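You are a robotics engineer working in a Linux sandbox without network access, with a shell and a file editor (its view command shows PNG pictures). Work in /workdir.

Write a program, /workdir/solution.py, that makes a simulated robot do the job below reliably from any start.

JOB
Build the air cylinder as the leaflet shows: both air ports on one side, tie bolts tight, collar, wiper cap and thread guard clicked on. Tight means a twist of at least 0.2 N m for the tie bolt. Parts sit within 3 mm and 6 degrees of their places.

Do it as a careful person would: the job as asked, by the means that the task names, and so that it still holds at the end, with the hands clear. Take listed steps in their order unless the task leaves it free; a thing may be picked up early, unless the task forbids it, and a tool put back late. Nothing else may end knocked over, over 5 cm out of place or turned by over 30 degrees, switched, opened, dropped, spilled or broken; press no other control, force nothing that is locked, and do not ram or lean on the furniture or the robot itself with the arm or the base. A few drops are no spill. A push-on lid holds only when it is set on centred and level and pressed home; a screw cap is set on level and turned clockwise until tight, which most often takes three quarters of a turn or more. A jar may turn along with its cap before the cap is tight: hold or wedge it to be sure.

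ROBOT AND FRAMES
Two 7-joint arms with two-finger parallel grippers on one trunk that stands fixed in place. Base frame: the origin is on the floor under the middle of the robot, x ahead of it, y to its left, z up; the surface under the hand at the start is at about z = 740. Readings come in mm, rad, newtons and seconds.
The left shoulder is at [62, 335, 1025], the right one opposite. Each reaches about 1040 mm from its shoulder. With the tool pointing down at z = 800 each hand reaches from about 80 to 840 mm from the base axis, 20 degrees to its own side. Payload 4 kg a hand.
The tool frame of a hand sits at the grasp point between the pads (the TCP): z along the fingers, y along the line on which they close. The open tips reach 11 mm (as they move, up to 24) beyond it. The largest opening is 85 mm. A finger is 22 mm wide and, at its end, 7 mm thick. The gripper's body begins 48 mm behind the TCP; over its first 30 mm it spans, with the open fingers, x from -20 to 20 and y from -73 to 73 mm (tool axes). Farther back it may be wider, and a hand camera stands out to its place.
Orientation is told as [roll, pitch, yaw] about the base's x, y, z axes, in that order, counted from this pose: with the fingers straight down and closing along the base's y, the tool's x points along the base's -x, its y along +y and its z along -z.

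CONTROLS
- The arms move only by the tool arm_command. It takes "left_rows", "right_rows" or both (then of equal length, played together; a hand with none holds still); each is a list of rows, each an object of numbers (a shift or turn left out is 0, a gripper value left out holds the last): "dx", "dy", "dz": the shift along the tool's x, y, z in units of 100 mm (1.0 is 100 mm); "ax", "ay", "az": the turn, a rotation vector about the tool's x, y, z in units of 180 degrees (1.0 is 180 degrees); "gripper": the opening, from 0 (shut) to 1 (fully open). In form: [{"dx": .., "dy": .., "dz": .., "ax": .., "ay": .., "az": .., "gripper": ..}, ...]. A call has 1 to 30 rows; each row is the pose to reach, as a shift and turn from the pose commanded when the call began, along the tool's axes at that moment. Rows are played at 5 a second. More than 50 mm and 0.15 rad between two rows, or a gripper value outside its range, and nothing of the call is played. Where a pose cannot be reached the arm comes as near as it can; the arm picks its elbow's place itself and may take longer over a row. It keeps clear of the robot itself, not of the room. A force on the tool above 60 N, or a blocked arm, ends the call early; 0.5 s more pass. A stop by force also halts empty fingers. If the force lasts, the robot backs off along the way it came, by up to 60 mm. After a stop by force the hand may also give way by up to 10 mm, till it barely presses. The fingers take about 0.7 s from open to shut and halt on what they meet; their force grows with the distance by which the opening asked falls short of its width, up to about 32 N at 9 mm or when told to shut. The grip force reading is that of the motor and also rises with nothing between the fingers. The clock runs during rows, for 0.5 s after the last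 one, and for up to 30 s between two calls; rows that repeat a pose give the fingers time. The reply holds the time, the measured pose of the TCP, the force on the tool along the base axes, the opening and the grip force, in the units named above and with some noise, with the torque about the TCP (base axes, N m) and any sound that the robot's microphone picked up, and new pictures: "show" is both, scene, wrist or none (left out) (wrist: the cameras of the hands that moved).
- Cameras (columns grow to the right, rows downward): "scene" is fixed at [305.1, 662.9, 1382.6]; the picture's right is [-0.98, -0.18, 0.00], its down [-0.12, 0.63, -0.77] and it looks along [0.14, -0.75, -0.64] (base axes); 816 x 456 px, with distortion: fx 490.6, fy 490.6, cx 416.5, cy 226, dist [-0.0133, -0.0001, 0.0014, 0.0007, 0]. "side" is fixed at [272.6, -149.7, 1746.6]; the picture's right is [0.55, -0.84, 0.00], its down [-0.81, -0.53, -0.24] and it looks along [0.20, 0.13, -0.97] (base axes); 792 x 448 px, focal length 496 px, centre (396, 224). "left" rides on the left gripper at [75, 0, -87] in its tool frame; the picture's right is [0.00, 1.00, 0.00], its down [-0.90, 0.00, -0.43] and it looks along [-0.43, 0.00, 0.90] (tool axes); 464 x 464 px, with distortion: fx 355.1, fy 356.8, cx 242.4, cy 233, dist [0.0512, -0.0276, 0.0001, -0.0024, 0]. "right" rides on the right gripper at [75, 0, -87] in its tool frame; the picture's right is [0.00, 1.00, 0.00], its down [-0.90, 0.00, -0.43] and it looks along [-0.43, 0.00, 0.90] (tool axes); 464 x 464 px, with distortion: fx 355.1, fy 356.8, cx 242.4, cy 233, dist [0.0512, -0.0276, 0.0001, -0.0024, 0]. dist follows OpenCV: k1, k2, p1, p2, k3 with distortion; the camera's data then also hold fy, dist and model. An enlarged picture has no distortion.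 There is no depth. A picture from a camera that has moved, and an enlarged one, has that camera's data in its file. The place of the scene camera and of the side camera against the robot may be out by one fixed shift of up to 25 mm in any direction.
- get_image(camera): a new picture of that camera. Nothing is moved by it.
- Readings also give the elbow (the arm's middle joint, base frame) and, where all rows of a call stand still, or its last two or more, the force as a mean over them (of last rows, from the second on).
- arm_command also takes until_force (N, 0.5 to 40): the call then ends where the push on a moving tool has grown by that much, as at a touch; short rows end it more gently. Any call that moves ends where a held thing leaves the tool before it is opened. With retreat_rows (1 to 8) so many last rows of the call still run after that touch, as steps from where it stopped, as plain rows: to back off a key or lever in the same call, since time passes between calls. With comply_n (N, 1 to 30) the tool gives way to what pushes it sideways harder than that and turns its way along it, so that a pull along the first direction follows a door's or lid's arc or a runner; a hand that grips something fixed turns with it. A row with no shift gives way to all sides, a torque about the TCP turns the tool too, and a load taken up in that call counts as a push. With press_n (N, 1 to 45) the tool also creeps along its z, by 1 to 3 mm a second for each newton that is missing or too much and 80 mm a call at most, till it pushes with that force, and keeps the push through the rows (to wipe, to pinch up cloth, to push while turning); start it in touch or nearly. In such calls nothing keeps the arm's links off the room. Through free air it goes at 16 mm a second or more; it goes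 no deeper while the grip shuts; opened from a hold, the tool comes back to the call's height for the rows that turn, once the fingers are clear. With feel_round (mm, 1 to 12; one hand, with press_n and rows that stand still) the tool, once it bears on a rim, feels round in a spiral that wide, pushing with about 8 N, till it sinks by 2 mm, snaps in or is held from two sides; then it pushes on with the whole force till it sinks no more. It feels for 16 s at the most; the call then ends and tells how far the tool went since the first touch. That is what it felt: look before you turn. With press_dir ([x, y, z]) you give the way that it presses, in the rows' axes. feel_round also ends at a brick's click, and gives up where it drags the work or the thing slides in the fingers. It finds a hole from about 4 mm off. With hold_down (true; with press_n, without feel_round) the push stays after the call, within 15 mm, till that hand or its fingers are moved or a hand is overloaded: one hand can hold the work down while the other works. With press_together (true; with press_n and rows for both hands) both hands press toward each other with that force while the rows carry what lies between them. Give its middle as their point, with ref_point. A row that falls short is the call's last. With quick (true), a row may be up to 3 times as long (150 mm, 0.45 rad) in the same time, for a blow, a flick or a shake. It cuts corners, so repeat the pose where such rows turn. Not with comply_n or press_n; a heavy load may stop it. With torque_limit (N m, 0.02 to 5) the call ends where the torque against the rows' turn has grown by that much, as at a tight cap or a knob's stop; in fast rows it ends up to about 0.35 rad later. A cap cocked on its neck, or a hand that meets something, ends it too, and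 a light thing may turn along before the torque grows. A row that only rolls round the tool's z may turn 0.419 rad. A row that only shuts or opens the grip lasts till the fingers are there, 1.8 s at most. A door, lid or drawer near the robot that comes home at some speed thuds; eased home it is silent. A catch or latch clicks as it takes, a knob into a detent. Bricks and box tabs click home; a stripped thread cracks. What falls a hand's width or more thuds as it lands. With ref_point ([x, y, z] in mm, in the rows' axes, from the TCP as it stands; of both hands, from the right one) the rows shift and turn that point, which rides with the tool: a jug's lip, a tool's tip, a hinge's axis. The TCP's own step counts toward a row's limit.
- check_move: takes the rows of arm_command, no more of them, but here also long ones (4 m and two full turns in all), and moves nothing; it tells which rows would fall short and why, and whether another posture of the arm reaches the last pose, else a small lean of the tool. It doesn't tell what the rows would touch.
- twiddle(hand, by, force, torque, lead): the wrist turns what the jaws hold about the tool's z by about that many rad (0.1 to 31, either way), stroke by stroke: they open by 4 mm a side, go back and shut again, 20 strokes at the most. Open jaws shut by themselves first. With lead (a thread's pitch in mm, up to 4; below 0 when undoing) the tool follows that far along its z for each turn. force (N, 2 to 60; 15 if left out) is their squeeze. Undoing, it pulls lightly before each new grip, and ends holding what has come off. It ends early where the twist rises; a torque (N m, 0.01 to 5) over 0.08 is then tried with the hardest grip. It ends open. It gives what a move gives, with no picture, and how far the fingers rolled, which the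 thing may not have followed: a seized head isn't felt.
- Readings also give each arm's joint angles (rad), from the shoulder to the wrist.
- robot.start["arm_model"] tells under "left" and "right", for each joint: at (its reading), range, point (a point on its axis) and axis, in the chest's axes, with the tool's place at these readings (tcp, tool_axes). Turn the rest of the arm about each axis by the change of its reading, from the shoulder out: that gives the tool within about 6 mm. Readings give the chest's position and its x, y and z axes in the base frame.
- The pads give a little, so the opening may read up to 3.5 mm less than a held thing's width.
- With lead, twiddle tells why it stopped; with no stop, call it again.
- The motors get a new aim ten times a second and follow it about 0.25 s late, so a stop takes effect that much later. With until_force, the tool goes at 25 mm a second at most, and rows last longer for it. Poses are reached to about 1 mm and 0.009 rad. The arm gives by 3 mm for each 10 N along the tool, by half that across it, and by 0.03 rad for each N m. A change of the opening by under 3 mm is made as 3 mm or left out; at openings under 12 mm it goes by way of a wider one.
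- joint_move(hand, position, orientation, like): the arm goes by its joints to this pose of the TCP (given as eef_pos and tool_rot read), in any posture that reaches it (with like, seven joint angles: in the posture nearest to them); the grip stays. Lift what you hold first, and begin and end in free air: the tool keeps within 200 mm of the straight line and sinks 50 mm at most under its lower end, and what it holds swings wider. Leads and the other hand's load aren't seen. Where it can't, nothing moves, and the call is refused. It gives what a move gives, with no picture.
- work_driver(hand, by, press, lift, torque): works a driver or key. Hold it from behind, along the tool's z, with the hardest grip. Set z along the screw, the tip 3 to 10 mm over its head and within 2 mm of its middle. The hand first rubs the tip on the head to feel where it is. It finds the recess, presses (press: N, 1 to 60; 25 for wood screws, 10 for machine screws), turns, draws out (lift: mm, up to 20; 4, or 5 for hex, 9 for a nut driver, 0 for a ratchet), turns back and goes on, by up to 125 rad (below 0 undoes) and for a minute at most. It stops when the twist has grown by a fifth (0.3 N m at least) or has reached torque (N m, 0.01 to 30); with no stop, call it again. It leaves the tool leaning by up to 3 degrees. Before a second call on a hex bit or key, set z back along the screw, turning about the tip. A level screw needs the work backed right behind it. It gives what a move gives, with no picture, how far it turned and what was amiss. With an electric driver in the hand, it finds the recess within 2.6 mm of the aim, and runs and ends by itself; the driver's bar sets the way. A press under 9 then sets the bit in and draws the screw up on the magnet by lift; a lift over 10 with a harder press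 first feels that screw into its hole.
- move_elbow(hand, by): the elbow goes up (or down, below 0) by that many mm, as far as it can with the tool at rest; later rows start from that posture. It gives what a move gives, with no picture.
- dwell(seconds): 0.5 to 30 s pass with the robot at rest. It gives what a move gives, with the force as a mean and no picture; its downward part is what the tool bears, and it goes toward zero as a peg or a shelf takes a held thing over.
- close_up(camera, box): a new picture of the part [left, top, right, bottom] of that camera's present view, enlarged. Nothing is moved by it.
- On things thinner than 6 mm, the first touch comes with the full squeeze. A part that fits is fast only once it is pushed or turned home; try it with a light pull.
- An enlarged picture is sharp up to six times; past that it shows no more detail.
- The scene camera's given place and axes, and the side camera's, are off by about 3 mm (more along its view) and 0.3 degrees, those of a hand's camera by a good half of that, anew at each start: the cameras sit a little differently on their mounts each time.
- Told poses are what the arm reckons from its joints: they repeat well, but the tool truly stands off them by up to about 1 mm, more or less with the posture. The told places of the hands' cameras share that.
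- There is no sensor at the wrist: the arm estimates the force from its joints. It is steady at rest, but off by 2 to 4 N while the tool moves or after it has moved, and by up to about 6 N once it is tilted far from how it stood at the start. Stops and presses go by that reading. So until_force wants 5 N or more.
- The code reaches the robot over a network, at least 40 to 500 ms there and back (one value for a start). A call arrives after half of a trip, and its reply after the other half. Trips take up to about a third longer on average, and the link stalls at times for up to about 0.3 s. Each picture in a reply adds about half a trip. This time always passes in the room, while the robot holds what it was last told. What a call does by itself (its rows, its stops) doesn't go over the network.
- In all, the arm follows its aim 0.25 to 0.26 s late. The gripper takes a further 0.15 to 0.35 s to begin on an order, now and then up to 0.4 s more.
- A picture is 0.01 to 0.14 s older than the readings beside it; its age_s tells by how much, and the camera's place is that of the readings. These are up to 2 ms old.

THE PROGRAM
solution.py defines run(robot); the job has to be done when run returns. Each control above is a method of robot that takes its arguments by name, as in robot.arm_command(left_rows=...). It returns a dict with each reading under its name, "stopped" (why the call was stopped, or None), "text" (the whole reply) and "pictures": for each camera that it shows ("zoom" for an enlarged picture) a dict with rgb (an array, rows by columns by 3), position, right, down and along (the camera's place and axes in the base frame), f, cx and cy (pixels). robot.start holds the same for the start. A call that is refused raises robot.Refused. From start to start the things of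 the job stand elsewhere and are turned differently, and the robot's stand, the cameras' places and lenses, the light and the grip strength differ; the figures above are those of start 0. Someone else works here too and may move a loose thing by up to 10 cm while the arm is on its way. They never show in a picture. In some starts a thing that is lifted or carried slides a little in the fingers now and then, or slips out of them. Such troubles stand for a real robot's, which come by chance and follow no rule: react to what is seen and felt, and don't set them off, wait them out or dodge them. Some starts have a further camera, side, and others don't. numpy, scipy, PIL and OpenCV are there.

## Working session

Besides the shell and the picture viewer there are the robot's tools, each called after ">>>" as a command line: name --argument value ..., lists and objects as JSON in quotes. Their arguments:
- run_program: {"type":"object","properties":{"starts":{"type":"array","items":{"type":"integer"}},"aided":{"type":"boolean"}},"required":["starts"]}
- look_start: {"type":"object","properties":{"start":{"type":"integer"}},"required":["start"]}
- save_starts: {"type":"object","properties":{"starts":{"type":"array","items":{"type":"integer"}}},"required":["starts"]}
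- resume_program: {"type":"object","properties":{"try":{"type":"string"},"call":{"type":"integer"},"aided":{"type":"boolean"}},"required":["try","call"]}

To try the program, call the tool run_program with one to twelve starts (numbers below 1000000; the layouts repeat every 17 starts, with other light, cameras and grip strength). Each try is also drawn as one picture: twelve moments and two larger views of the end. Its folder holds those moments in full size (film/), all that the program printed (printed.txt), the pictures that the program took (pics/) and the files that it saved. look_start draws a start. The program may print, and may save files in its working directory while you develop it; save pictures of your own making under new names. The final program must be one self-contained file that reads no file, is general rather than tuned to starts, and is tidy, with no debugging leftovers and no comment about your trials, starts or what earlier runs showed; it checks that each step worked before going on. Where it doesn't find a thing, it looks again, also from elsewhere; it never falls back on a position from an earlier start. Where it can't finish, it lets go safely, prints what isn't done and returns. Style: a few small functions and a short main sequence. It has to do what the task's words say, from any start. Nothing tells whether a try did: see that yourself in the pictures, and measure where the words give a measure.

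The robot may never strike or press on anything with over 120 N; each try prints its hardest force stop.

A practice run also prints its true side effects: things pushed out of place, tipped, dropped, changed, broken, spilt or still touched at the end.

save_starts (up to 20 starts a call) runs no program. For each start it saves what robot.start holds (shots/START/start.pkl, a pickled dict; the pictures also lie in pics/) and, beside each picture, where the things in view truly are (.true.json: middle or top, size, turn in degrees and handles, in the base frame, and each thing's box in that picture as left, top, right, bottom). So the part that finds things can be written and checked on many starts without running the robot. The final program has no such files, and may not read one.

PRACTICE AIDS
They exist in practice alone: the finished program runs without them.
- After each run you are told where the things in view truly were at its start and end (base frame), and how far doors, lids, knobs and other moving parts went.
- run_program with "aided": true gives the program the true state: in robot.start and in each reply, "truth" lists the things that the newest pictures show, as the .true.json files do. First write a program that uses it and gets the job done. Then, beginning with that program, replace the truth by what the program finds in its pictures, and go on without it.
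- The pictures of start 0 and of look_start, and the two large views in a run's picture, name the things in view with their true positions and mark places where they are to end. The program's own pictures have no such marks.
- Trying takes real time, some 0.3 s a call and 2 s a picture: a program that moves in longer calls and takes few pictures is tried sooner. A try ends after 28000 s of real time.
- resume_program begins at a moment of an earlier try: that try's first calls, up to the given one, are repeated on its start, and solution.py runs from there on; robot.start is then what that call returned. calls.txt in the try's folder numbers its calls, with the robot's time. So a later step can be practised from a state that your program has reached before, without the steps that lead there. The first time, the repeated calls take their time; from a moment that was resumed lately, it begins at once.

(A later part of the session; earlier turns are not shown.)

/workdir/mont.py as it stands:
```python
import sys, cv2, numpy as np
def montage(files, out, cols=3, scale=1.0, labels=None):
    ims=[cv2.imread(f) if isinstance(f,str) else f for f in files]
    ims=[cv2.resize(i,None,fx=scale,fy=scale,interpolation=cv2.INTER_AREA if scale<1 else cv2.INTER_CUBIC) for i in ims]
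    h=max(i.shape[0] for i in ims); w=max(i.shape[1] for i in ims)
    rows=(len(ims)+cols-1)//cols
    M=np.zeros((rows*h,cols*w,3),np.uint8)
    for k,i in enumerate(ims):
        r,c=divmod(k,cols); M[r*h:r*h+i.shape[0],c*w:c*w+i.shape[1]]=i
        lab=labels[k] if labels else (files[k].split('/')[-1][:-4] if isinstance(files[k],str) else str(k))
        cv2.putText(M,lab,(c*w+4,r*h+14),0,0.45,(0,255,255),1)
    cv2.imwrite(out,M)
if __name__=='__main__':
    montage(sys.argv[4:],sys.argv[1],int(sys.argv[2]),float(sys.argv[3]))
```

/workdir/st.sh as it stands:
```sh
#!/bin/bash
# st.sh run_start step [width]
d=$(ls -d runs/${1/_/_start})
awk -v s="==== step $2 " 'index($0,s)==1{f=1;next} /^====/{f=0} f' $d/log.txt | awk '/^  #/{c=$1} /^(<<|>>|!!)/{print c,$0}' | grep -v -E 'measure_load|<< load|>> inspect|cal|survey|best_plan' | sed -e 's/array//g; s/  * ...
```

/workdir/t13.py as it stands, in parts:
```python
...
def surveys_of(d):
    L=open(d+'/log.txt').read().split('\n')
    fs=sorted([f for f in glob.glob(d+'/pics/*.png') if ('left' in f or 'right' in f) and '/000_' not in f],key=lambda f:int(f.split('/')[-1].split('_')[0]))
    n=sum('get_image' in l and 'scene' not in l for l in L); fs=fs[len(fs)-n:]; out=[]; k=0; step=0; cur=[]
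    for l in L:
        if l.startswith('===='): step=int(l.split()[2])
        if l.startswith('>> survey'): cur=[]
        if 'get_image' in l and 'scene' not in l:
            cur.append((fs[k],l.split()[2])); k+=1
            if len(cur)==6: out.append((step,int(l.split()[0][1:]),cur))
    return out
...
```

>>> run_program --starts '[200,201,202,203,204,205,206,207,208,209,210,211]'

```text
start 200: the program ran to its end; ended at 4601 s after 1580 calls; force stops 0; side effects: none; picture: runs/063_start200/film.png
truly, at the start (base frame, mm): cylinder base middle [529.0, 18.0, 762.0], turned -76.0 degrees; barrel seal middle [665.0, -40.0, 755.0], turned -90.0 degrees; bumper ring middle [557.0, -108.0, 744.0], turned 36.0 degrees; piston rod middle [823.0, -310.0, 828.0], turned 9.0 degrees; piston seal middle [406.0, 201.0, 744.0], turned -171.0 degrees; guide ring middle [461.0, -395.0, 745.0], turned 147.0 degrees; magnet ring middle [510.0, 197.0, 744.0], turned 31.0 degrees; piston seal middle [416.0, 47.0, 744.0], turned 139.0 degrees; piston disc middle [746.0, -235.0, 744.0], turned -107.0 degrees; cylinder barrel middle [490.0, 322.0, 788.0], turned 81.0 degrees; stepped seal middle [620.0, 305.0, 745.0], turned 109.0 degrees; cylinder head middle [568.0, -279.0, 759.0], turned 133.0 degrees; guide bush middle [595.0, 196.0, 753.0], turned -56.0 degrees; tie bolt middle [666.0, -111.0, 826.0], turned -90.0 degrees; tie bolt middle [666.0, -167.0, 826.0], turned -90.0 degrees; tie bolt middle [666.0, -223.0, 826.0], turned -90.0 degrees
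truly, at the end (base frame, mm): cylinder base middle [529.0, 18.0, 762.0], turned -76.0 degrees; barrel seal middle [536.0, 20.0, 776.0], turned -148.0 degrees; bumper ring middle [537.0, 19.0, 784.0], turned -88.0 degrees; piston rod middle [536.0, 19.0, 852.0], turned 104.0 degrees; piston seal middle [537.0, 19.0, 798.0], turned 8.0 degrees; guide ring middle [536.0, 20.0, 808.0], turned -19.0 degrees; magnet ring middle [536.0, 20.0, 817.0], turned -122.0 degrees; piston seal middle [536.0, 19.0, 825.0], turned 2.0 degrees; piston disc middle [536.0, 19.0, 834.0], turned -80.0 degrees; cylinder barrel middle [490.0, 322.0, 788.0], turned 81.0 degrees; stepped seal middle [620.0, 305.0, 745.0], turned 109.0 degrees; cylinder head middle [568.0, -279.0, 759.0], turned 133.0 degrees; guide bush middle [595.0, 196.0, 753.0], turned -56.0 degrees; tie bolt middle [666.0, -111.0, 826.0], turned -90.0 degrees; tie bolt middle [666.0, -167.0, 826.0], turned -90.0 degrees; tie bolt middle [666.0, -223.0, 826.0], turned -90.0 degrees
DROP barrel seal 0.0 [666. -40. 960.]
[1#83] Trouble: the barrel seal is not seen in the fingers
DROP piston rod 0.66 [663. -62. 961.]
[3#200] Trouble: the piston rod slipped out of the fingers
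DROP collar 0.57 [521. -44. 960.]
[9#474] Trouble: the collar slipped out of the fingers
[9#619] Trouble: the collar is not where it was
[9#742] Trouble: the collar is not where it was
[9#896] Trouble: the fingers missed the collar
[9#1046] Trouble: the fingers missed the collar
[9#1133] Trouble: the collar is not where it was
[9#1290] Trouble: the fingers missed the collar
[9#1376] Trouble: the collar is not where it was
[9#1499] Trouble: the collar is not where it was
[9#1577] Trouble: the collar is not where it was
[9#1577] Not done: mount the collar; mount the barrel; mount the stepped seal; mount the head; set 
MB 491 t 4601.2 real 2649 calls 1580

start 201: the program ran to its end; ended at 3906 s after 1547 calls; force stops 0; side effects: none; picture: runs/063_start201/film.png
truly, at the start (base frame, mm): cylinder base middle [439.0, 54.0, 762.0], turned -91.0 degrees; barrel seal middle [565.0, -40.0, 755.0], turned -90.0 degrees; bumper ring middle [329.0, 21.0, 744.0], turned 67.0 degrees; piston rod middle [305.0, -250.0, 828.0], turned -81.0 degrees; piston seal middle [497.0, -89.0, 744.0], turned 93.0 degrees; guide ring middle [676.0, -219.0, 745.0], turned 137.0 degrees; magnet ring middle [468.0, 269.0, 744.0], turned -135.0 degrees; piston seal middle [540.0, 37.0, 744.0], turned 50.0 degrees; piston disc middle [416.0, -58.0, 744.0], turned 12.0 degrees; cylinder barrel middle [348.0, 254.0, 788.0], turned -74.0 degrees; stepped seal middle [571.0, 133.0, 745.0], turned -150.0 degrees; cylinder head middle [432.0, -257.0, 759.0], turned -83.0 degrees; guide bush middle [299.0, 131.0, 753.0], turned -132.0 degrees; tie bolt middle [566.0, -111.0, 826.0], turned -90.0 degrees; tie bolt middle [566.0, -167.0, 826.0], turned -90.0 degrees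; tie bolt middle [566.0, -223.0, 826.0], turned -90.0 degrees
truly, at the end (base frame, mm): cylinder base middle [439.0, 54.0, 762.0], turned -91.0 degrees; barrel seal middle [448.0, 54.0, 776.0], turned -93.0 degrees; bumper ring middle [447.0, 54.0, 784.0], turned 77.0 degrees; piston rod middle [448.0, 54.0, 852.0], turned -11.0 degrees; piston seal middle [448.0, 54.0, 825.0], turned -131.0 degrees; guide ring middle [448.0, 54.0, 808.0], turned -14.0 degrees; magnet ring middle [448.0, 54.0, 817.0], turned -1.0 degrees; piston seal middle [448.0, 54.0, 798.0], turned 19.0 degrees; piston disc middle [448.0, 54.0, 834.0], turned 84.0 degrees; cylinder barrel middle [448.0, 54.0, 826.0], turned -28.0 degrees; stepped seal middle [447.0, 54.0, 873.0], turned 148.0 degrees; cylinder head middle [439.0, 54.0, 890.0], turned -91.0 degrees; guide bush middle [125.0, 106.0, 57.0], turned 131.0 degrees; tie bolt middle [418.0, 85.0, 850.0], turned -46.0 degrees; tie bolt middle [477.0, 23.0, 851.0], turned 163.0 degrees; tie bolt middle [478.0, 83.0, 851.0], turned -122.0 degrees
DROP barrel seal 0.68 [491.  22. 965.]
DROP piston rod 0.04 [ 391. -243.  961.]
[3#165] Trouble: the piston rod slipped out of the fingers
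DROP piston seal 0.46 [408. -71. 920.]
[4#303] Trouble: the piston seal slipped out of the fingers
DROP piston seal 0.0 [ 376.   17. 1040.]
[7#471] Trouble: the piston seal slipped out of the fingers
DROP guide bush 0.6 [423.  94. 963.]
[18#820] Trouble: the guide bush slipped out of the fingers
[18#900] Trouble: a guide bush is not found
[18#979] Trouble: a guide bush is not found
[18#1061] Trouble: a guide bush is not found
[18#1140] Trouble: a guide bush is not found
[18#1220] Trouble: a guide bush is not found
[18#1303] Trouble: a guide bush is not found
[18#1382] Trouble: a guide bush is not found
[18#1462] Trouble: a guide bush is not found
[18#1544] Trouble: a guide bush is not found
[18#1544] Not done: mount the guide bush; mount the wiper cap; mount the thread guard
MB 505 t 3906.0 real 2281 calls 1547

start 202: the program ran to its end; ended at 3997 s after 1544 calls; force stops 0; side effects: green tube b on the floor; green tube b was pushed out of place; picture: runs/063_start202/film.png
truly, at the start (base frame, mm): cylinder base middle [551.0, 29.0, 762.0], turned -90.0 degrees; barrel seal middle [715.0, -90.0, 755.0], turned -90.0 degrees; bumper ring middle [505.0, 153.0, 744.0], turned 32.0 degrees; piston rod middle [495.0, -227.0, 828.0], turned -156.0 degrees; piston seal middle [616.0, -88.0, 744.0], turned 160.0 degrees; guide ring middle [468.0, -379.0, 745.0], turned 161.0 degrees; magnet ring middle [657.0, 100.0, 744.0], turned -80.0 degrees; piston seal middle [644.0, 16.0, 744.0], turned 105.0 degrees; piston disc middle [724.0, 17.0, 744.0], turned 5.0 degrees; cylinder barrel middle [556.0, 233.0, 788.0], turned -12.0 degrees; stepped seal middle [422.0, 178.0, 745.0], turned -37.0 degrees; cylinder head middle [584.0, -333.0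, 759.0], turned -100.0 degrees; guide bush middle [656.0, 161.0, 753.0], turned -60.0 degrees; tie bolt middle [716.0, -161.0, 826.0], turned -90.0 degrees; tie bolt middle [716.0, -217.0, 826.0], turned -90.0 degrees; tie bolt middle [716.0, -273.0, 826.0], turned -90.0 degrees
truly, at the end (base frame, mm): cylinder base middle [551.0, 29.0, 762.0], turned -90.0 degrees; barrel seal middle [559.0, 29.0, 776.0], turned -172.0 degrees; bumper ring middle [559.0, 29.0, 784.0], turned 179.0 degrees; piston rod middle [559.0, 29.0, 852.0], turned -68.0 degrees; piston seal middle [559.0, 30.0, 798.0], turned -170.0 degrees; guide ring middle [559.0, 30.0, 808.0], turned -19.0 degrees; magnet ring middle [559.0, 29.0, 817.0], turned 116.0 degrees; piston seal middle [559.0, 30.0, 825.0], turned 90.0 degrees; piston disc middle [560.0, 29.0, 834.0], turned -11.0 degrees; cylinder barrel middle [475.0, 422.0, 769.0], turned -168.0 degrees; stepped seal middle [422.0, 178.0, 745.0], turned -37.0 degrees; cylinder head middle [584.0, -333.0, 759.0], turned -100.0 degrees; guide bush middle [656.0, 161.0, 753.0], turned -60.0 degrees; tie bolt middle [716.0, -161.0, 826.0], turned -90.0 degrees; tie bolt middle [716.0, -217.0, 826.0], turned -90.0 degrees; tie bolt middle [716.0, -273.0, 826.0], turned -90.0 degrees
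DROP barrel seal 0.37 [665. -34. 962.]
[1#87] Trouble: the barrel seal is not seen in the fingers
DROP bumper ring 0.28 [551.  90. 961.]
[2#237] Trouble: the bumper ring is not seen in the fingers
DROP piston disc 0.3 [679.  30. 964.]
[8#514] Trouble: the piston disc slipped out of the fingers
[8#592] Trouble: the piston disc slipped out of the fingers
DROP barrel 0.05 [567. 162. 960.]
[10#749] Trouble: the barrel slipped out of the fingers
[10#827] Trouble: a barrel is not found
[10#887] Trouble: the barrel is not where it was
[10#984] Trouble: the barrel is not where it was
[10#1080] Trouble: the barrel is not where it was
[10#1183] Trouble: the barrel is not where it was
[10#1259] Trouble: the barrel is not where it was
[10#1349] Trouble: the barrel is not where it was
[10#1445] Trouble: the fingers missed the barrel
[10#1541] Trouble: the barrel is not where it was
[10#1541] Not done: mount the barrel; mount the stepped seal; mount the head; set in tie bolt 1; set
MB 393 t 3997.1 real 2265 calls 1544

start 203: the program ran to its end; ended at 5919 s after 1852 calls; force stops 0; side effects: none; picture: runs/063_start203/film.png
truly, at the start (base frame, mm): cylinder base middle [557.0, -6.0, 762.0], turned 179.0 degrees; barrel seal middle [665.0, -90.0, 755.0], turned -90.0 degrees; bumper ring middle [710.0, 132.0, 744.0], turned -137.0 degrees; piston rod middle [810.0, -404.0, 756.0], turned 81.0 degrees; piston seal middle [539.0, 122.0, 744.0], turned -74.0 degrees; guide ring middle [545.0, -179.0, 745.0], turned 94.0 degrees; magnet ring middle [635.0, 116.0, 744.0], turned -174.0 degrees; piston seal middle [445.0, -102.0, 744.0], turned -143.0 degrees; piston disc middle [406.0, -313.0, 744.0], turned 63.0 degrees; cylinder barrel middle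 [699.0, 29.0, 788.0], turned -76.0 degrees; stepped seal middle [447.0, 124.0, 745.0], turned 79.0 degrees; cylinder head middle [523.0, -320.0, 759.0], turned -115.0 degrees; guide bush middle [376.0, -8.0, 753.0], turned 178.0 degrees; tie bolt middle [666.0, -161.0, 826.0], turned -90.0 degrees; tie bolt middle [666.0, -217.0, 826.0], turned -90.0 degrees; tie bolt middle [666.0, -273.0, 826.0], turned -90.0 degrees
truly, at the end (base frame, mm): cylinder base middle [557.0, -6.0, 762.0], turned 179.0 degrees; barrel seal middle [557.0, -14.0, 776.0], turned 134.0 degrees; bumper ring middle [557.0, -14.0, 784.0], turned 32.0 degrees; piston rod middle [558.0, -14.0, 852.0], turned 168.0 degrees; piston seal middle [558.0, -14.0, 798.0], turned -77.0 degrees; guide ring middle [558.0, -14.0, 808.0], turned -160.0 degrees; magnet ring middle [558.0, -14.0, 817.0], turned 163.0 degrees; piston seal middle [558.0, -14.0, 825.0], turned -136.0 degrees; piston disc middle [558.0, -14.0, 834.0], turned -19.0 degrees; cylinder barrel middle [557.0, -14.0, 826.0], turned -136.0 degrees; stepped seal middle [558.0, -14.0, 873.0], turned -146.0 degrees; cylinder head middle [566.0, -15.0, 884.0], turned -91.0 degrees; guide bush middle [376.0, -8.0, 753.0], turned 178.0 degrees; tie bolt middle [666.0, -161.0, 826.0], turned -90.0 degrees; tie bolt middle [666.0, -217.0, 826.0], turned -90.0 degrees; tie bolt middle [666.0, -273.0, 826.0], turned -90.0 degrees
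[2#111] Trouble: the bumper ring is not where it was
DROP bumper ring 0.42 [674.  85. 961.]
[2#177] Trouble: the bumper ring is not seen in the fingers
[2#248] Trouble: the bumper ring is not where it was
DROP piston rod 0.07 [ 726. -362.  979.]
[3#387] Trouble: the piston rod slipped out of the fingers
DROP guide ring 0.54 [568. -99. 970.]
[5#547] Trouble: the guide ring slipped out of the fingers
[5#604] Trouble: the guide ring slipped out of the fingers
DROP head 0.22 [ 555. -265.  963.]
[12#867] Trouble: the head slipped out of the fingers
[12#972] Trouble: the fingers missed the head
[12#1078] Trouble: the fingers missed the head
[13#1199] Trouble: a tie bolt is not found
[13#1240] Trouble: the tie bolt slipped out of the fingers
[13#1303] Trouble: the cylinder does not stand where it stood
[13#1389] Trouble: a tie bolt is not found
[13#1459] Trouble: the cylinder does not stand where it stood
[13#1532] Trouble: the cylinder does not stand where it stood
[13#1642] Trouble: a tie bolt is not found
[13#1706] Trouble: the cylinder does not stand where it stood
[13#1778] Trouble: the cylinder does not stand where it stood
[13#1849] Trouble: the tie bolt is not where it was
[13#1849] Not done: set in tie bolt 1; set in tie bolt 2; set in tie bolt 3; set in tie bolt 4; tigh
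MB 455 t 5918.6 real 3222 calls 1852

start 204: the program ran to its end; ended at 4351 s after 1647 calls; force stops 0; side effects: none; picture: runs/063_start204/film.png
truly, at the start (base frame, mm): cylinder base middle [439.0, 129.0, 762.0], turned -89.0 degrees; barrel seal middle [565.0, -40.0, 755.0], turned -90.0 degrees; bumper ring middle [342.0, 76.0, 744.0], turned -72.0 degrees; piston rod middle [309.0, -172.0, 828.0], turned -171.0 degrees; piston seal middle [372.0, -254.0, 744.0], turned -135.0 degrees; guide ring middle [477.0, -140.0, 745.0], turned -15.0 degrees; magnet ring middle [317.0, 264.0, 744.0], turned 68.0 degrees; piston seal middle [393.0, -172.0, 744.0], turned 82.0 degrees; piston disc middle [365.0, -69.0, 744.0], turned -164.0 degrees; cylinder barrel middle [508.0, 306.0, 788.0], turned 102.0 degrees; stepped seal middle [560.0, 150.0, 745.0], turned 162.0 degrees; cylinder head middle [414.0, -362.0, 759.0], turned 96.0 degrees; guide bush middle [652.0, -257.0, 753.0], turned 63.0 degrees; tie bolt middle [566.0, -111.0, 826.0], turned -90.0 degrees; tie bolt middle [566.0, -167.0, 826.0], turned -90.0 degrees; tie bolt middle [566.0, -223.0, 826.0], turned -90.0 degrees
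truly, at the end (base frame, mm): cylinder base middle [440.0, 129.0, 762.0], turned -89.0 degrees; barrel seal middle [448.0, 129.0, 776.0], turned -45.0 degrees; bumper ring middle [448.0, 129.0, 784.0], turned -82.0 degrees; piston rod middle [447.0, 129.0, 852.0], turned -36.0 degrees; piston seal middle [447.0, 129.0, 825.0], turned 82.0 degrees; guide ring middle [447.0, 129.0, 808.0], turned -13.0 degrees; magnet ring middle [448.0, 128.0, 817.0], turned -142.0 degrees; piston seal middle [447.0, 129.0, 798.0], turned -37.0 degrees; piston disc middle [447.0, 129.0, 834.0], turned -135.0 degrees; cylinder barrel middle [508.0, 306.0, 788.0], turned 102.0 degrees; stepped seal middle [560.0, 150.0, 745.0], turned 162.0 degrees; cylinder head middle [414.0, -362.0, 759.0], turned 96.0 degrees; guide bush middle [653.0, -256.0, 753.0], turned 63.0 degrees; tie bolt middle [566.0, -111.0, 826.0], turned -90.0 degrees; tie bolt middle [566.0, -167.0, 826.0], turned -90.0 degrees; tie bolt middle [566.0, -223.0, 826.0], turned -90.0 degrees
DROP guide ring 0.0 [ 476. -140. 1001.]
[5#239] Trouble: the guide ring slipped out of the fingers
DROP piston disc 0.0 [384. -70. 960.]
[8#396] Trouble: the piston disc slipped out of the fingers
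DROP collar 0.63 [469.  83. 963.]
[9#495] Trouble: the collar slipped out of the fingers
[9#617] Trouble: no arm can bring the collar to the cylinder
[9#734] Trouble: no arm can bring the collar to the cylinder
[9#862] Trouble: no arm can bring the collar to the cylinder
[9#1018] Trouble: the collar is not where it was
[9#1156] Trouble: the collar is not where it was
[9#1276] Trouble: the fingers missed the collar
[9#1366] Trouble: the fingers missed the collar
[9#1478] Trouble: the collar is not where it was
[9#1644] Trouble: the collar is not where it was
[9#1644] Not done: mount the collar; mount the barrel; mount the stepped seal; mount the head; set 
MB 519 t 4350.6 real 2540 calls 1647

start 205: the program ran to its end; ended at 2979 s after 1136 calls; force stops 0; side effects: none; picture: runs/063_start205/film.png
truly, at the start (base frame, mm): cylinder base middle [443.0, 56.0, 762.0], turned -93.0 degrees; barrel seal middle [565.0, -40.0, 755.0], turned -90.0 degrees; bumper ring middle [445.0, 288.0, 744.0], turned -57.0 degrees; piston rod middle [734.0, -277.0, 828.0], turned 149.0 degrees; piston seal middle [304.0, -208.0, 744.0], turned -150.0 degrees; guide ring middle [454.0, -122.0, 745.0], turned -133.0 degrees; magnet ring middle [427.0, 171.0, 744.0], turned 165.0 degrees; piston seal middle [316.0, -46.0, 744.0], turned 158.0 degrees; piston disc middle [347.0, 59.0, 744.0], turned -172.0 degrees; cylinder barrel middle [588.0, 57.0, 788.0], turned -100.0 degrees; stepped seal middle [585.0, 157.0, 745.0], turned -107.0 degrees; cylinder head middle [421.0, -221.0, 759.0], turned -81.0 degrees; guide bush middle [489.0, -336.0, 753.0], turned -67.0 degrees; tie bolt middle [566.0, -111.0, 826.0], turned -90.0 degrees; tie bolt middle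 [566.0, -167.0, 826.0], turned -90.0 degrees; tie bolt middle [566.0, -223.0, 826.0], turned -90.0 degrees
truly, at the end (base frame, mm): cylinder base middle [443.0, 56.0, 762.0], turned -92.0 degrees; barrel seal middle [451.0, 56.0, 776.0], turned -107.0 degrees; bumper ring middle [452.0, 56.0, 784.0], turned -59.0 degrees; piston rod middle [452.0, 56.0, 852.0], turned -168.0 degrees; piston seal middle [451.0, 57.0, 798.0], turned -114.0 degrees; guide ring middle [452.0, 56.0, 808.0], turned 133.0 degrees; magnet ring middle [452.0, 56.0, 817.0], turned 162.0 degrees; piston seal middle [451.0, 56.0, 825.0], turned 112.0 degrees; piston disc middle [451.0, 56.0, 834.0], turned 17.0 degrees; cylinder barrel middle [451.0, 56.0, 826.0], turned -102.0 degrees; stepped seal middle [452.0, 56.0, 873.0], turned 106.0 degrees; cylinder head middle [444.0, 56.0, 890.0], turned -92.0 degrees; guide bush middle [452.0, 56.0, 905.0], turned 56.0 degrees; tie bolt middle [423.0, 87.0, 850.0], turned -93.0 degrees; tie bolt middle [480.0, 25.0, 851.0], turned 178.0 degrees; tie bolt middle [483.0, 85.0, 851.0], turned -123.0 degrees
DROP piston seal 0.0 [ 383. -207. 1000.]
[4#157] Trouble: the piston seal slipped out of the fingers
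DROP guide ring 0.4 [415. -65. 954.]
[5#280] Trouble: the guide ring slipped out of the fingers
DROP stepped seal 0.62 [506.  86. 961.]
[11#519] Trouble: the stepped seal is not seen in the fingers
DROP guide bush 0.23 [ 513. -253.  962.]
[18#763] Trouble: the guide bush slipped out of the fingers
DROP wiper cap 0.32 [474.  -9. 961.]
[19#922] Trouble: the wiper cap slipped out of the fingers
[20#1134] The cylinder is assembled.
MB 389 t 2979.1 real 1843 calls 1136

start 206: the program ran to its end; ended at 3749 s after 1340 calls; force stops 0; side effects: none; picture: runs/063_start206/film.png
truly, at the start (base frame, mm): cylinder base middle [531.0, 83.0, 762.0], turned -109.0 degrees; barrel seal middle [665.0, -40.0, 755.0], turned -90.0 degrees; bumper ring middle [424.0, 78.0, 744.0], turned -5.0 degrees; piston rod middle [862.0, -194.0, 828.0], turned -151.0 degrees; piston seal middle [414.0, 154.0, 744.0], turned 84.0 degrees; guide ring middle [428.0, -404.0, 745.0], turned -128.0 degrees; magnet ring middle [645.0, 109.0, 744.0], turned 115.0 degrees; piston seal middle [507.0, -51.0, 744.0], turned -41.0 degrees; piston disc middle [500.0, -147.0, 744.0], turned -54.0 degrees; cylinder barrel middle [631.0, 280.0, 788.0], turned 140.0 degrees; stepped seal middle [459.0, 284.0, 745.0], turned -76.0 degrees; cylinder head middle [509.0, -296.0, 759.0], turned -4.0 degrees; guide bush middle [726.0, -103.0, 753.0], turned 1.0 degrees; tie bolt middle [666.0, -111.0, 826.0], turned -90.0 degrees; tie bolt middle [666.0, -167.0, 826.0], turned -90.0 degrees; tie bolt middle [666.0, -223.0, 826.0], turned -90.0 degrees
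truly, at the end (base frame, mm): cylinder base middle [531.0, 83.0, 762.0], turned -109.0 degrees; barrel seal middle [539.0, 81.0, 776.0], turned 116.0 degrees; bumper ring middle [539.0, 81.0, 784.0], turned 8.0 degrees; piston rod middle [539.0, 81.0, 852.0], turned -30.0 degrees; piston seal middle [539.0, 80.0, 825.0], turned -65.0 degrees; guide ring middle [539.0, 81.0, 808.0], turned -36.0 degrees; magnet ring middle [539.0, 80.0, 817.0], turned 131.0 degrees; piston seal middle [539.0, 81.0, 798.0], turned -39.0 degrees; piston disc middle [539.0, 81.0, 834.0], turned -148.0 degrees; cylinder barrel middle [539.0, 81.0, 826.0], turned -103.0 degrees; stepped seal middle [539.0, 81.0, 873.0], turned -82.0 degrees; cylinder head middle [532.0, 83.0, 890.0], turned -109.0 degrees; guide bush middle [539.0, 81.0, 905.0], turned 11.0 degrees; tie bolt middle [577.0, 99.0, 851.0], turned 14.0 degrees; tie bolt middle [557.0, 42.0, 851.0], turned 171.0 degrees; tie bolt middle [520.0, 119.0, 850.0], turned -49.0 degrees
[2#106] Trouble: the bumper ring is not seen in the fingers
DROP guide ring 0.23 [ 482. -283.  946.]
[5#258] Trouble: the guide ring slipped out of the fingers
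[9#437] Trouble: the collar slipped out of the fingers
DROP barrel 0.0 [631. 280. 961.]
[10#562] Trouble: the barrel slipped out of the fingers
DROP head 0.12 [ 530. -253.  962.]
[12#671] Trouble: the head slipped out of the fingers
[12#740] Trouble: the head slipped out of the fingers
DROP tie bolt 0.29 [ 643. -105.  961.]
[15#915] Trouble: the tie bolt slipped out of the fingers
[18#1021] Trouble: the guide bush is not where it was
DROP thread guard 0.25 [ 710. -146.  960.]
[20#1170] Trouble: the thread guard slipped out of the fingers
[20#1338] The cylinder is assembled.
MB 390 t 3748.8 real 2143 calls 1340

start 207: the program ran to its end; ended at 1758 s after 560 calls; force stops 0; side effects: none; picture: runs/063_start207/film.png
truly, at the start (base frame, mm): cylinder base middle [509.0, 16.0, 762.0], turned -95.0 degrees; barrel seal middle [665.0, -140.0, 755.0], turned -90.0 degrees; bumper ring middle [592.0, 229.0, 744.0], turned 113.0 degrees; piston rod middle [497.0, -223.0, 828.0], turned -165.0 degrees; piston seal middle [465.0, -128.0, 744.0], turned -31.0 degrees; guide ring middle [515.0, -511.0, 745.0], turned -19.0 degrees; magnet ring middle [478.0, 186.0, 744.0], turned -40.0 degrees; piston seal middle [451.0, -416.0, 744.0], turned 68.0 degrees; piston disc middle [715.0, -45.0, 744.0], turned 91.0 degrees; cylinder barrel middle [403.0, 89.0, 788.0], turned 1.0 degrees; stepped seal middle [621.0, 69.0, 745.0], turned -179.0 degrees; cylinder head middle [801.0, -452.0, 759.0], turned -57.0 degrees; guide bush middle [604.0, -171.0, 753.0], turned -90.0 degrees; tie bolt middle [666.0, -211.0, 826.0], turned -90.0 degrees; tie bolt middle [666.0, -267.0, 826.0], turned -90.0 degrees; tie bolt middle [666.0, -323.0, 826.0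], turned -90.0 degrees
truly, at the end (base frame, mm): cylinder base middle [509.0, 16.0, 762.0], turned -95.0 degrees; barrel seal middle [778.0, -154.0, 765.0], turned 77.0 degrees; bumper ring middle [592.0, 229.0, 744.0], turned 113.0 degrees; piston rod middle [497.0, -223.0, 828.0], turned -165.0 degrees; piston seal middle [465.0, -128.0, 744.0], turned -31.0 degrees; guide ring middle [515.0, -511.0, 745.0], turned -19.0 degrees; magnet ring middle [478.0, 186.0, 744.0], turned -40.0 degrees; piston seal middle [451.0, -416.0, 744.0], turned 68.0 degrees; piston disc middle [715.0, -45.0, 744.0], turned 91.0 degrees; cylinder barrel middle [403.0, 89.0, 788.0], turned 1.0 degrees; stepped seal middle [621.0, 69.0, 745.0], turned -179.0 degrees; cylinder head middle [801.0, -452.0, 759.0], turned -57.0 degrees; guide bush middle [604.0, -171.0, 753.0], turned -90.0 degrees; tie bolt middle [666.0, -211.0, 826.0], turned -90.0 degrees; tie bolt middle [666.0, -267.0, 826.0], turned -90.0 degrees; tie bolt middle [666.0, -323.0, 826.0], turned -90.0 degrees
DROP barrel seal 0.08 [ 656. -127.  961.]
[1#82] Trouble: the barrel seal is not seen in the fingers
[1#169] Trouble: no arm can bring the barrel seal to the cylinder
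[1#213] Trouble: no arm can bring the barrel seal to the cylinder
[1#263] Trouble: no arm can bring the barrel seal to the cylinder
[1#307] Trouble: no arm can bring the barrel seal to the cylinder
[1#357] Trouble: no arm can bring the barrel seal to the cylinder
[1#413] Trouble: no arm can bring the barrel seal to the cylinder
[1#463] Trouble: no arm can bring the barrel seal to the cylinder
[1#507] Trouble: no arm can bring the barrel seal to the cylinder
[1#557] Trouble: no arm can bring the barrel seal to the cylinder
[1#557] Not done: mount the barrel seal; mount the bumper ring; mount the piston rod; mount the pi
MB 424 t 1757.7 real 1000 calls 560

start 208: the program ran to its end; ended at 3502 s after 1201 calls; force stops 0; side effects: none; picture: runs/063_start208/film.png
truly, at the start (base frame, mm): cylinder base middle [511.0, 95.0, 762.0], turned -87.0 degrees; barrel seal middle [565.0, -40.0, 755.0], turned -90.0 degrees; bumper ring middle [408.0, 100.0, 744.0], turned 74.0 degrees; piston rod middle [652.0, -382.0, 828.0], turned -77.0 degrees; piston seal middle [443.0, -246.0, 744.0], turned -174.0 degrees; guide ring middle [708.0, -248.0, 745.0], turned -53.0 degrees; magnet ring middle [384.0, 309.0, 744.0], turned -19.0 degrees; piston seal middle [360.0, -102.0, 744.0], turned 129.0 degrees; piston disc middle [619.0, -42.0, 744.0], turned -139.0 degrees; cylinder barrel middle [455.0, -39.0, 788.0], turned 113.0 degrees; stepped seal middle [488.0, 236.0, 745.0], turned -136.0 degrees; cylinder head middle [337.0, -360.0, 759.0], turned -37.0 degrees; guide bush middle [388.0, -179.0, 753.0], turned -98.0 degrees; tie bolt middle [566.0, -111.0, 826.0], turned -90.0 degrees; tie bolt middle [566.0, -167.0, 826.0], turned -90.0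 degrees; tie bolt middle [566.0, -223.0, 826.0], turned -90.0 degrees
truly, at the end (base frame, mm): cylinder base middle [511.0, 95.0, 762.0], turned -87.0 degrees; barrel seal middle [519.0, 96.0, 776.0], turned -42.0 degrees; bumper ring middle [519.0, 96.0, 784.0], turned 81.0 degrees; piston rod middle [519.0, 96.0, 852.0], turned -29.0 degrees; piston seal middle [519.0, 96.0, 825.0], turned 155.0 degrees; guide ring middle [519.0, 96.0, 808.0], turned 129.0 degrees; magnet ring middle [519.0, 96.0, 817.0], turned 135.0 degrees; piston seal middle [519.0, 96.0, 798.0], turned -93.0 degrees; piston disc middle [519.0, 96.0, 834.0], turned -42.0 degrees; cylinder barrel middle [518.0, 96.0, 826.0], turned -99.0 degrees; stepped seal middle [494.0, 151.0, 763.0], turned -116.0 degrees; cylinder head middle [337.0, -360.0, 759.0], turned -37.0 degrees; guide bush middle [388.0, -179.0, 753.0], turned -98.0 degrees; tie bolt middle [566.0, -111.0, 826.0], turned -90.0 degrees; tie bolt middle [566.0, -167.0, 826.0], turned -90.0 degrees; tie bolt middle [566.0, -223.0, 826.0], turned -90.0 degrees
DROP bumper ring 0.36 [450.  95. 963.]
[2#102] Trouble: the bumper ring is not seen in the fingers
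DROP piston seal 0.0 [ 442. -245. 1000.]
[7#330] Trouble: the piston seal slipped out of the fingers
DROP piston disc 0.3 [594.   0. 960.]
[8#423] Trouble: the piston disc slipped out of the fingers
DROP barrel 0.18 [469. -15. 963.]
[10#588] Trouble: the barrel slipped out of the fingers
DROP stepped seal 0.61 [514. 152. 962.]
[11#711] Trouble: the stepped seal is not seen in the fingers
[11#770] Trouble: the fingers missed the stepped seal
[11#825] Trouble: the fingers missed the stepped seal
[11#878] Trouble: the fingers missed the stepped seal
[11#931] Trouble: the fingers missed the stepped seal
[11#984] Trouble: the fingers missed the stepped seal
[11#1037] Trouble: the fingers missed the stepped seal
[11#1090] Trouble: the fingers missed the stepped seal
[11#1145] Trouble: the fingers missed the stepped seal
[11#1198] Trouble: the fingers missed the stepped seal
[11#1198] Not done: mount the stepped seal; mount the head; set in tie bolt 1; set in tie bolt 2; se
MB 384 t 3501.4 real 2389 calls 1201

start 209: the program ran to its end; ended at 3145 s after 1141 calls; force stops 0; side effects: none; picture: runs/063_start209/film.png
truly, at the start (base frame, mm): cylinder base middle [597.0, 66.0, 762.0], turned -64.0 degrees; barrel seal middle [715.0, -90.0, 755.0], turned -90.0 degrees; bumper ring middle [537.0, 331.0, 744.0], turned -171.0 degrees; piston rod middle [591.0, -359.0, 828.0], turned -151.0 degrees; piston seal middle [483.0, -33.0, 744.0], turned -8.0 degrees; guide ring middle [766.0, -68.0, 745.0], turned 139.0 degrees; magnet ring middle [460.0, 156.0, 744.0], turned -128.0 degrees; piston seal middle [595.0, -69.0, 744.0], turned 47.0 degrees; piston disc middle [529.0, -212.0, 744.0], turned -19.0 degrees; cylinder barrel middle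 [758.0, 49.0, 788.0], turned -148.0 degrees; stepped seal middle [594.0, 224.0, 745.0], turned 74.0 degrees; cylinder head middle [850.0, -350.0, 759.0], turned -144.0 degrees; guide bush middle [533.0, -151.0, 753.0], turned -175.0 degrees; tie bolt middle [716.0, -161.0, 826.0], turned -90.0 degrees; tie bolt middle [716.0, -217.0, 826.0], turned -90.0 degrees; tie bolt middle [716.0, -273.0, 826.0], turned -90.0 degrees
truly, at the end (base frame, mm): cylinder base middle [597.0, 67.0, 762.0], turned -64.0 degrees; barrel seal middle [605.0, 70.0, 776.0], turned -64.0 degrees; bumper ring middle [605.0, 70.0, 784.0], turned -126.0 degrees; piston rod middle [605.0, 70.0, 852.0], turned -110.0 degrees; piston seal middle [605.0, 70.0, 825.0], turned -84.0 degrees; guide ring middle [605.0, 71.0, 808.0], turned -105.0 degrees; magnet ring middle [604.0, 70.0, 817.0], turned -117.0 degrees; piston seal middle [605.0, 71.0, 798.0], turned 56.0 degrees; piston disc middle [605.0, 71.0, 834.0], turned 50.0 degrees; cylinder barrel middle [605.0, 71.0, 826.0], turned 29.0 degrees; stepped seal middle [605.0, 71.0, 873.0], turned -5.0 degrees; cylinder head middle [597.0, 67.0, 890.0], turned -64.0 degrees; guide bush middle [605.0, 71.0, 905.0], turned 75.0 degrees; tie bolt middle [618.0, 110.0, 851.0], turned -79.0 degrees; tie bolt middle [591.0, 30.0, 850.0], turned -79.0 degrees; tie bolt middle [645.0, 56.0, 851.0], turned -169.0 degrees
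[2#122] Trouble: the bumper ring is not seen in the fingers
DROP piston seal 0.0 [595. -69. 960.]
[4#266] Trouble: the piston seal slipped out of the fingers
DROP piston seal 0.0 [523. -52. 961.]
[7#428] Trouble: the piston seal slipped out of the fingers
DROP piston disc 0.53 [599. -68. 961.]
[8#517] Trouble: the piston disc slipped out of the fingers
DROP barrel 0.08 [751.  50. 957.]
[10#661] Trouble: the barrel slipped out of the fingers
DROP tie bolt 0.29 [ 703. -220.  961.]
[13#875] Trouble: the tie bolt slipped out of the fingers
[20#1139] The cylinder is assembled.
MB 384 t 3145.0 real 1736 calls 1141

start 210: the program ran to its end; ended at 3624 s after 1264 calls; force stops 0; side effects: cyl hat on the floor; picture: runs/063_start210/film.png
truly, at the start (base frame, mm): cylinder base middle [616.0, -235.0, 762.0], turned -60.0 degrees; barrel seal middle [715.0, -40.0, 755.0], turned -90.0 degrees; bumper ring middle [491.0, 211.0, 744.0], turned -171.0 degrees; piston rod middle [697.0, -440.0, 812.0], turned 86.0 degrees; piston seal middle [474.0, 279.0, 744.0], turned -176.0 degrees; guide ring middle [827.0, -166.0, 745.0], turned 28.0 degrees; magnet ring middle [559.0, 294.0, 744.0], turned 78.0 degrees; piston seal middle [453.0, -362.0, 744.0], turned 173.0 degrees; piston disc middle [745.0, 94.0, 744.0], turned -77.0 degrees; cylinder barrel middle [738.0, 299.0, 788.0], turned -8.0 degrees; stepped seal middle [624.0, -2.0, 745.0], turned -37.0 degrees; cylinder head middle [461.0, -18.0, 759.0], turned -176.0 degrees; guide bush middle [750.0, 202.0, 753.0], turned 72.0 degrees; tie bolt middle [716.0, -111.0, 826.0], turned -90.0 degrees; tie bolt middle [716.0, -167.0, 826.0], turned -90.0 degrees; tie bolt middle [716.0,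 -223.0, 826.0], turned -90.0 degrees
truly, at the end (base frame, mm): cylinder base middle [525.0, 84.0, 762.0], turned -60.0 degrees; barrel seal middle [532.0, 88.0, 776.0], turned 165.0 degrees; bumper ring middle [532.0, 88.0, 784.0], turned -93.0 degrees; piston rod middle [532.0, 88.0, 852.0], turned 96.0 degrees; piston seal middle [531.0, 87.0, 825.0], turned -10.0 degrees; guide ring middle [531.0, 88.0, 808.0], turned 58.0 degrees; magnet ring middle [531.0, 87.0, 817.0], turned -106.0 degrees; piston seal middle [531.0, 88.0, 798.0], turned 23.0 degrees; piston disc middle [532.0, 87.0, 834.0], turned 27.0 degrees; cylinder barrel middle [531.0, 88.0, 826.0], turned 128.0 degrees; stepped seal middle [78.0, -357.0, 4.0], turned -98.0 degrees; cylinder head middle [461.0, -18.0, 759.0], turned -176.0 degrees; guide bush middle [750.0, 202.0, 753.0], turned 72.0 degrees; tie bolt middle [716.0, -111.0, 826.0], turned -90.0 degrees; tie bolt middle [716.0, -167.0, 826.0], turned -90.0 degrees; tie bolt middle [716.0, -223.0, 826.0], turned -90.0 degrees
DROP collar 0.67 [558.  29. 963.]
[9#364] Trouble: the collar slipped out of the fingers
DROP stepped seal 0.44 [593.  33. 965.]
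[11#521] Trouble: the stepped seal is not seen in the fingers
[11#587] Trouble: the fingers missed the stepped seal
[11#675] Trouble: the fingers missed the stepped seal
[11#737] Trouble: the fingers missed the stepped seal
[11#797] Trouble: the fingers missed the stepped seal
[11#859] Trouble: the stepped seal slipped out of the fingers
[11#961] Trouble: a stepped seal is not found
[11#1061] Trouble: a stepped seal is not found
[11#1162] Trouble: a stepped seal is not found
[11#1261] Trouble: a stepped seal is not found
[11#1261] Not done: mount the stepped seal; mount the head; set in tie bolt 1; set in tie bolt 2; se
MB 432 t 3624.4 real 2513 calls 1264

start 211: the program ran to its end; ended at 3811 s after 1422 calls; force stops 0; side effects: none; picture: runs/063_start211/film.png
truly, at the start (base frame, mm): cylinder base middle [623.0, -25.0, 762.0], turned 171.0 degrees; barrel seal middle [715.0, -140.0, 755.0], turned -90.0 degrees; bumper ring middle [465.0, -130.0, 744.0], turned 85.0 degrees; piston rod middle [492.0, -518.0, 828.0], turned 138.0 degrees; piston seal middle [505.0, 38.0, 744.0], turned 45.0 degrees; guide ring middle [574.0, -188.0, 745.0], turned 134.0 degrees; magnet ring middle [649.0, 180.0, 744.0], turned -76.0 degrees; piston seal middle [661.0, -139.0, 744.0], turned -95.0 degrees; piston disc middle [515.0, 125.0, 744.0], turned -92.0 degrees; cylinder barrel middle [750.0, 185.0, 788.0], turned 44.0 degrees; stepped seal middle [640.0, 95.0, 745.0], turned 109.0 degrees; cylinder head middle [630.0, -446.0, 759.0], turned -70.0 degrees; guide bush middle [623.0, -315.0, 753.0], turned 179.0 degrees; tie bolt middle [716.0, -211.0, 826.0], turned -90.0 degrees; tie bolt middle [716.0, -267.0, 826.0], turned -90.0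 degrees; tie bolt middle [716.0, -323.0, 826.0], turned -90.0 degrees
truly, at the end (base frame, mm): cylinder base middle [543.0, -52.0, 762.0], turned 171.0 degrees; barrel seal middle [541.0, -60.0, 776.0], turned -11.0 degrees; bumper ring middle [542.0, -60.0, 784.0], turned -48.0 degrees; piston rod middle [542.0, -60.0, 852.0], turned -153.0 degrees; piston seal middle [542.0, -60.0, 798.0], turned 51.0 degrees; guide ring middle [542.0, -60.0, 808.0], turned 141.0 degrees; magnet ring middle [542.0, -60.0, 817.0], turned 125.0 degrees; piston seal middle [542.0, -60.0, 825.0], turned 162.0 degrees; piston disc middle [542.0, -60.0, 834.0], turned 16.0 degrees; cylinder barrel middle [542.0, -60.0, 826.0], turned -27.0 degrees; stepped seal middle [542.0, -60.0, 873.0], turned 145.0 degrees; cylinder head middle [543.0, -52.0, 890.0], turned 171.0 degrees; guide bush middle [542.0, -60.0, 905.0], turned 12.0 degrees; tie bolt middle [576.0, -36.0, 850.0], turned -67.0 degrees; tie bolt middle [507.0, -85.0, 851.0], turned 129.0 degrees; tie bolt middle [517.0, -26.0, 850.0], turned -40.0 degrees
DROP barrel seal 0.19 [ 691. -118.  963.]
[1#109] Trouble: the barrel seal is not seen in the fingers
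DROP piston disc 0.37 [549.  59. 962.]
[8#408] Trouble: the piston disc slipped out of the fingers
DROP collar 0.47 [ 553. -191.  960.]
[9#505] Trouble: the collar slipped out of the fingers
[9#586] Trouble: the collar slipped out of the fingers
DROP tie bolt 0.42 [ 659. -169.  967.]
[15#862] Trouble: the tie bolt slipped out of the fingers
DROP wiper cap 0.01 [764.  75. 961.]
[19#1016] Trouble: the wiper cap slipped out of the fingers
[19#1131] Trouble: the wiper cap slipped out of the fingers
[20#1420] The cylinder is assembled.
MB 388 t 3810.8 real 2314 calls 1422
```

```bash
cd /workdir; ./st.sh 063_200 9 170 | head -48; python3 se.py 063_200:500:620
```

```text
 >> pick collar [405.67 -60.51 740. ] right cost 1.1 lean 0.15 rise 30
#468 >> put goal [536.3 19.62 838. ] entry 940
#470 !! DROP collar k 0.57 [521.31 -43.84 960.33]
#474 !! Trouble: the collar slipped out of the fingers
#505 << inspect None
#514 << inspect None
#522 << inspect None
#535 << identify collar near [550. 322. 764.] views 3 score 0.31 (([554.78, 320.61, 759.59]), ([-0.02, 0.9 , 0.44])) 10s
#547 << identify collar near [555. 321. 760.] views 3 score 0.16 (([599.12, 321.89, 757.58]), ([-0.03, 0.91, 0.41])) 5s
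#564 << identify collar near [666. 318. 776.] views 3 score 0.07 (([586.25, 329.99, 750.91]), ([-0.01, -1. , 0.06])) 7s
#585 << identify collar near [718. 330. 744.] views 3 score 0.24 (([674.89, 330.55, 749.35]), ([-0. , 1. , 0.04])) 8s
#600 << identify collar near [675. 331. 749.] views 3 score 0.15 (([704.25, 326.87, 763.67]), ([-0. , 0.99, 0.13])) 11s
#615 << identify collar near [406. -61. 745.] views 3 score 0.20 (([342.26, -107.87, 747.63]), ([0.94, 0.01, 0.35])) 9s
#615 << plan_aside collar cost 13.7 (([434.5, -58.5, 754. ]), ([-1., 0., 0.]), 28) 65s
#615 >> set_aside 
#615 >> pick collar [554.91 315.66 757.19] left cost 13.7 lean 0.99 rise 0
#619 !! Trouble: the collar is not where it was
#651 << inspect None
#660 << inspect None
#668 << inspect None
#681 << identify collar near [602. 195. 746.] views 3 score 0.15 (([602.02, 200.81, 745.5 ]), ([0., 0., 1.])) 9s
#691 << identify collar near [438. 314. 824.] views 3 score 0.01 (([361.5 , 327.69, 745.5 ]), ([0., 0., 1.])) 8s
#702 << identify collar near [562. 326. 764.] views 3 score 0.05 (([535.84, 331.45, 748.05]), ([0.15, -0.99, 0.08])) 10s
#714 << identify collar near [386. 326. 760.] views 3 score 0.23 (([368.6 , 320.81, 757.68]), ([-0.05, 0.84, 0.53])) 4s
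#726 << identify collar near [369. 321. 758.] views 3 score 0.15 (([435.17, 295.82, 839.56]), ([-0.04, 0.95, 0.32])) 5s
#738 << identify collar near [406. -61. 745.] views 3 score 0.18 (([342.23, -107.89, 747.45]), ([0.95, 0. , 0.32])) 6s
#738 << plan_aside collar cost 2.7 (([446.5, 145.5, 740. ]), ([0., 0., 1.]), 28) 5s
#738 >> set_aside 
#738 >> pick collar [368.85 316.17 754.74] left cost 2.7 lean 0.29 rise 0
#742 !! Trouble: the collar is not where it was
#774 << inspect None
#783 << inspect None
#791 << inspect None
#804 << identify collar near [369. 321. 758.] views 3 score 0.25 (([379.34, 331.95, 746.49]), ([-0. , -0.99, 0.14])) 6s
#816 << identify collar near [379. 332. 746.] views 3 score 0.09 (([418.34, 326.22, 746.58]), ([0.05, 0.89, 0.46])) 7s
#828 << identify collar near [678. 322. 756.] views 3 score 0.19 (([583.38, 322.14, 757.07]), ([0. , 0.91, 0.41])) 10s
#846 << identify collar near [730. 326. 748.] views 3 score 0.24 (([674.65, 330.12, 747.6 ]), ([0.01, -1. , 0.02])) 7s
#861 << identify collar near [675. 330. 748.] views 3 score 0.16 (([708.92, 327.22, 761.44]), ([-0.01, 0.99, 0.15])) 8s
#876 << identify collar near [554. 326. 748.] views 3 score 0.09 (([555.01, 320.4 , 757.03]), ([0.01, 0.9 , 0.44])) 7s
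#888 << identify collar near [406. -61. 745.] views 3 score 0.19 (([342.17, -107.33, 747.64]), ([0.94, 0.01, 0.35])) 4s
#888 << plan_aside collar cost 5.8 (([434.5, -58.5, 754. ]), ([-1., 0., 0.]), np.float64(11.0)) 51s
#888 >> set_aside 
#888 >> pick collar [379.32 326.5 747.24] left cost 5.8 lean 0.16 rise 0
#896 !! Trouble: the fingers missed the collar
#928 << inspect None
#937 << inspect None
#945 << inspect None
#958 << identify collar near [600. 197. 746.] views 3 score 0.16 (([566.62, 297.11, 769.73]), ([-0.01, 0.67, 0.75])) 6s
18
```

View /workdir/m1.png

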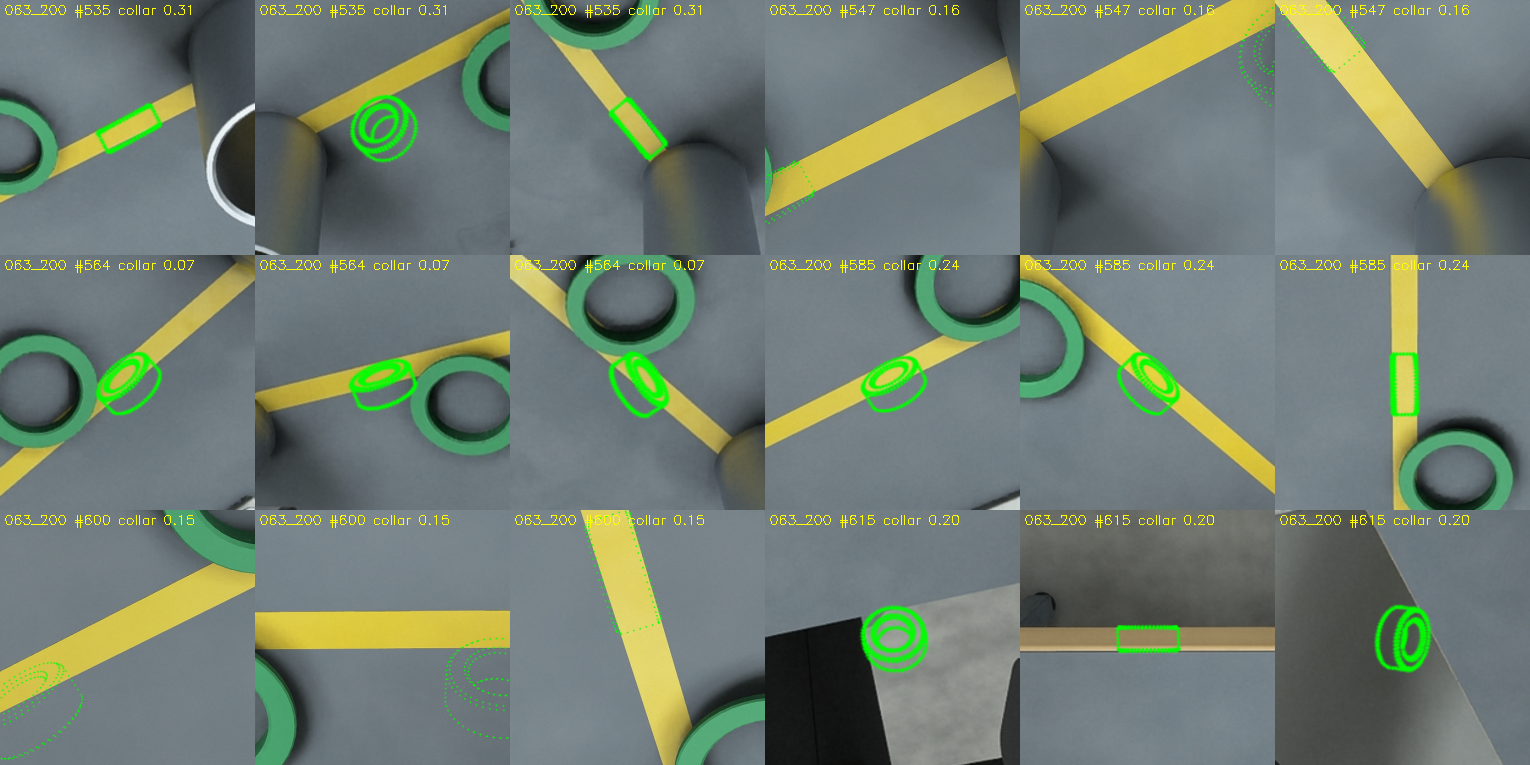

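```bash
cd /workdir; cat mont.py; cat > sv.py <<'E'
# survey pictures after a call: sv.py run_start call
import sys,glob,cv2
from mont import montage
ims,labs=[],[]
for spec in sys.argv[1:]:
    r,c=spec.split(':'); d='runs/'+r.replace('_','_start')
    fs=sorted([f for f in glob.glob(d+'/pics/*.png') if 'zoom' not in f and int(f.split('/')[-1].split('_')[0])>=int(c)],key=lambda f:int(f.split('/')[-1].split('_')[0]))[:6]
    ims+=[cv2.imread(f) for f in fs]; labs+=[r+' '+f.split('/')[-1] for f in fs]
montage(ims,'m1.png',3 if len(ims)<=6 else 4,1.0 if len(ims)<=6 else 0.85,labs)
E
python3 sv.py 063_200:470
```

```text
import sys, cv2, numpy as np
def montage(files, out, cols=3, scale=1.0, labels=None):
    ims=[cv2.imread(f) if isinstance(f,str) else f for f in files]
    ims=[cv2.resize(i,None,fx=scale,fy=scale,interpolation=cv2.INTER_AREA if scale<1 else cv2.INTER_CUBIC) for i in ims]
    h=max(i.shape[0] for i in ims); w=max(i.shape[1] for i in ims)
    rows=(len(ims)+cols-1)//cols
    M=np.zeros((rows*h,cols*w,3),np.uint8)
    for k,i in enumerate(ims):
        r,c=divmod(k,cols); M[r*h:r*h+i.shape[0],c*w:c*w+i.shape[1]]=i
        lab=labels[k] if labels else (files[k].split('/')[-1][:-4] if isinstance(files[k],str) else str(k))
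        cv2.putText(M,lab,(c*w+4,r*h+14),0,0.45,(0,255,255),1)
    cv2.imwrite(out,M)
if __name__=='__main__':
    montage(sys.argv[4:],sys.argv[1],int(sys.argv[2]),float(sys.argv[3]))
```

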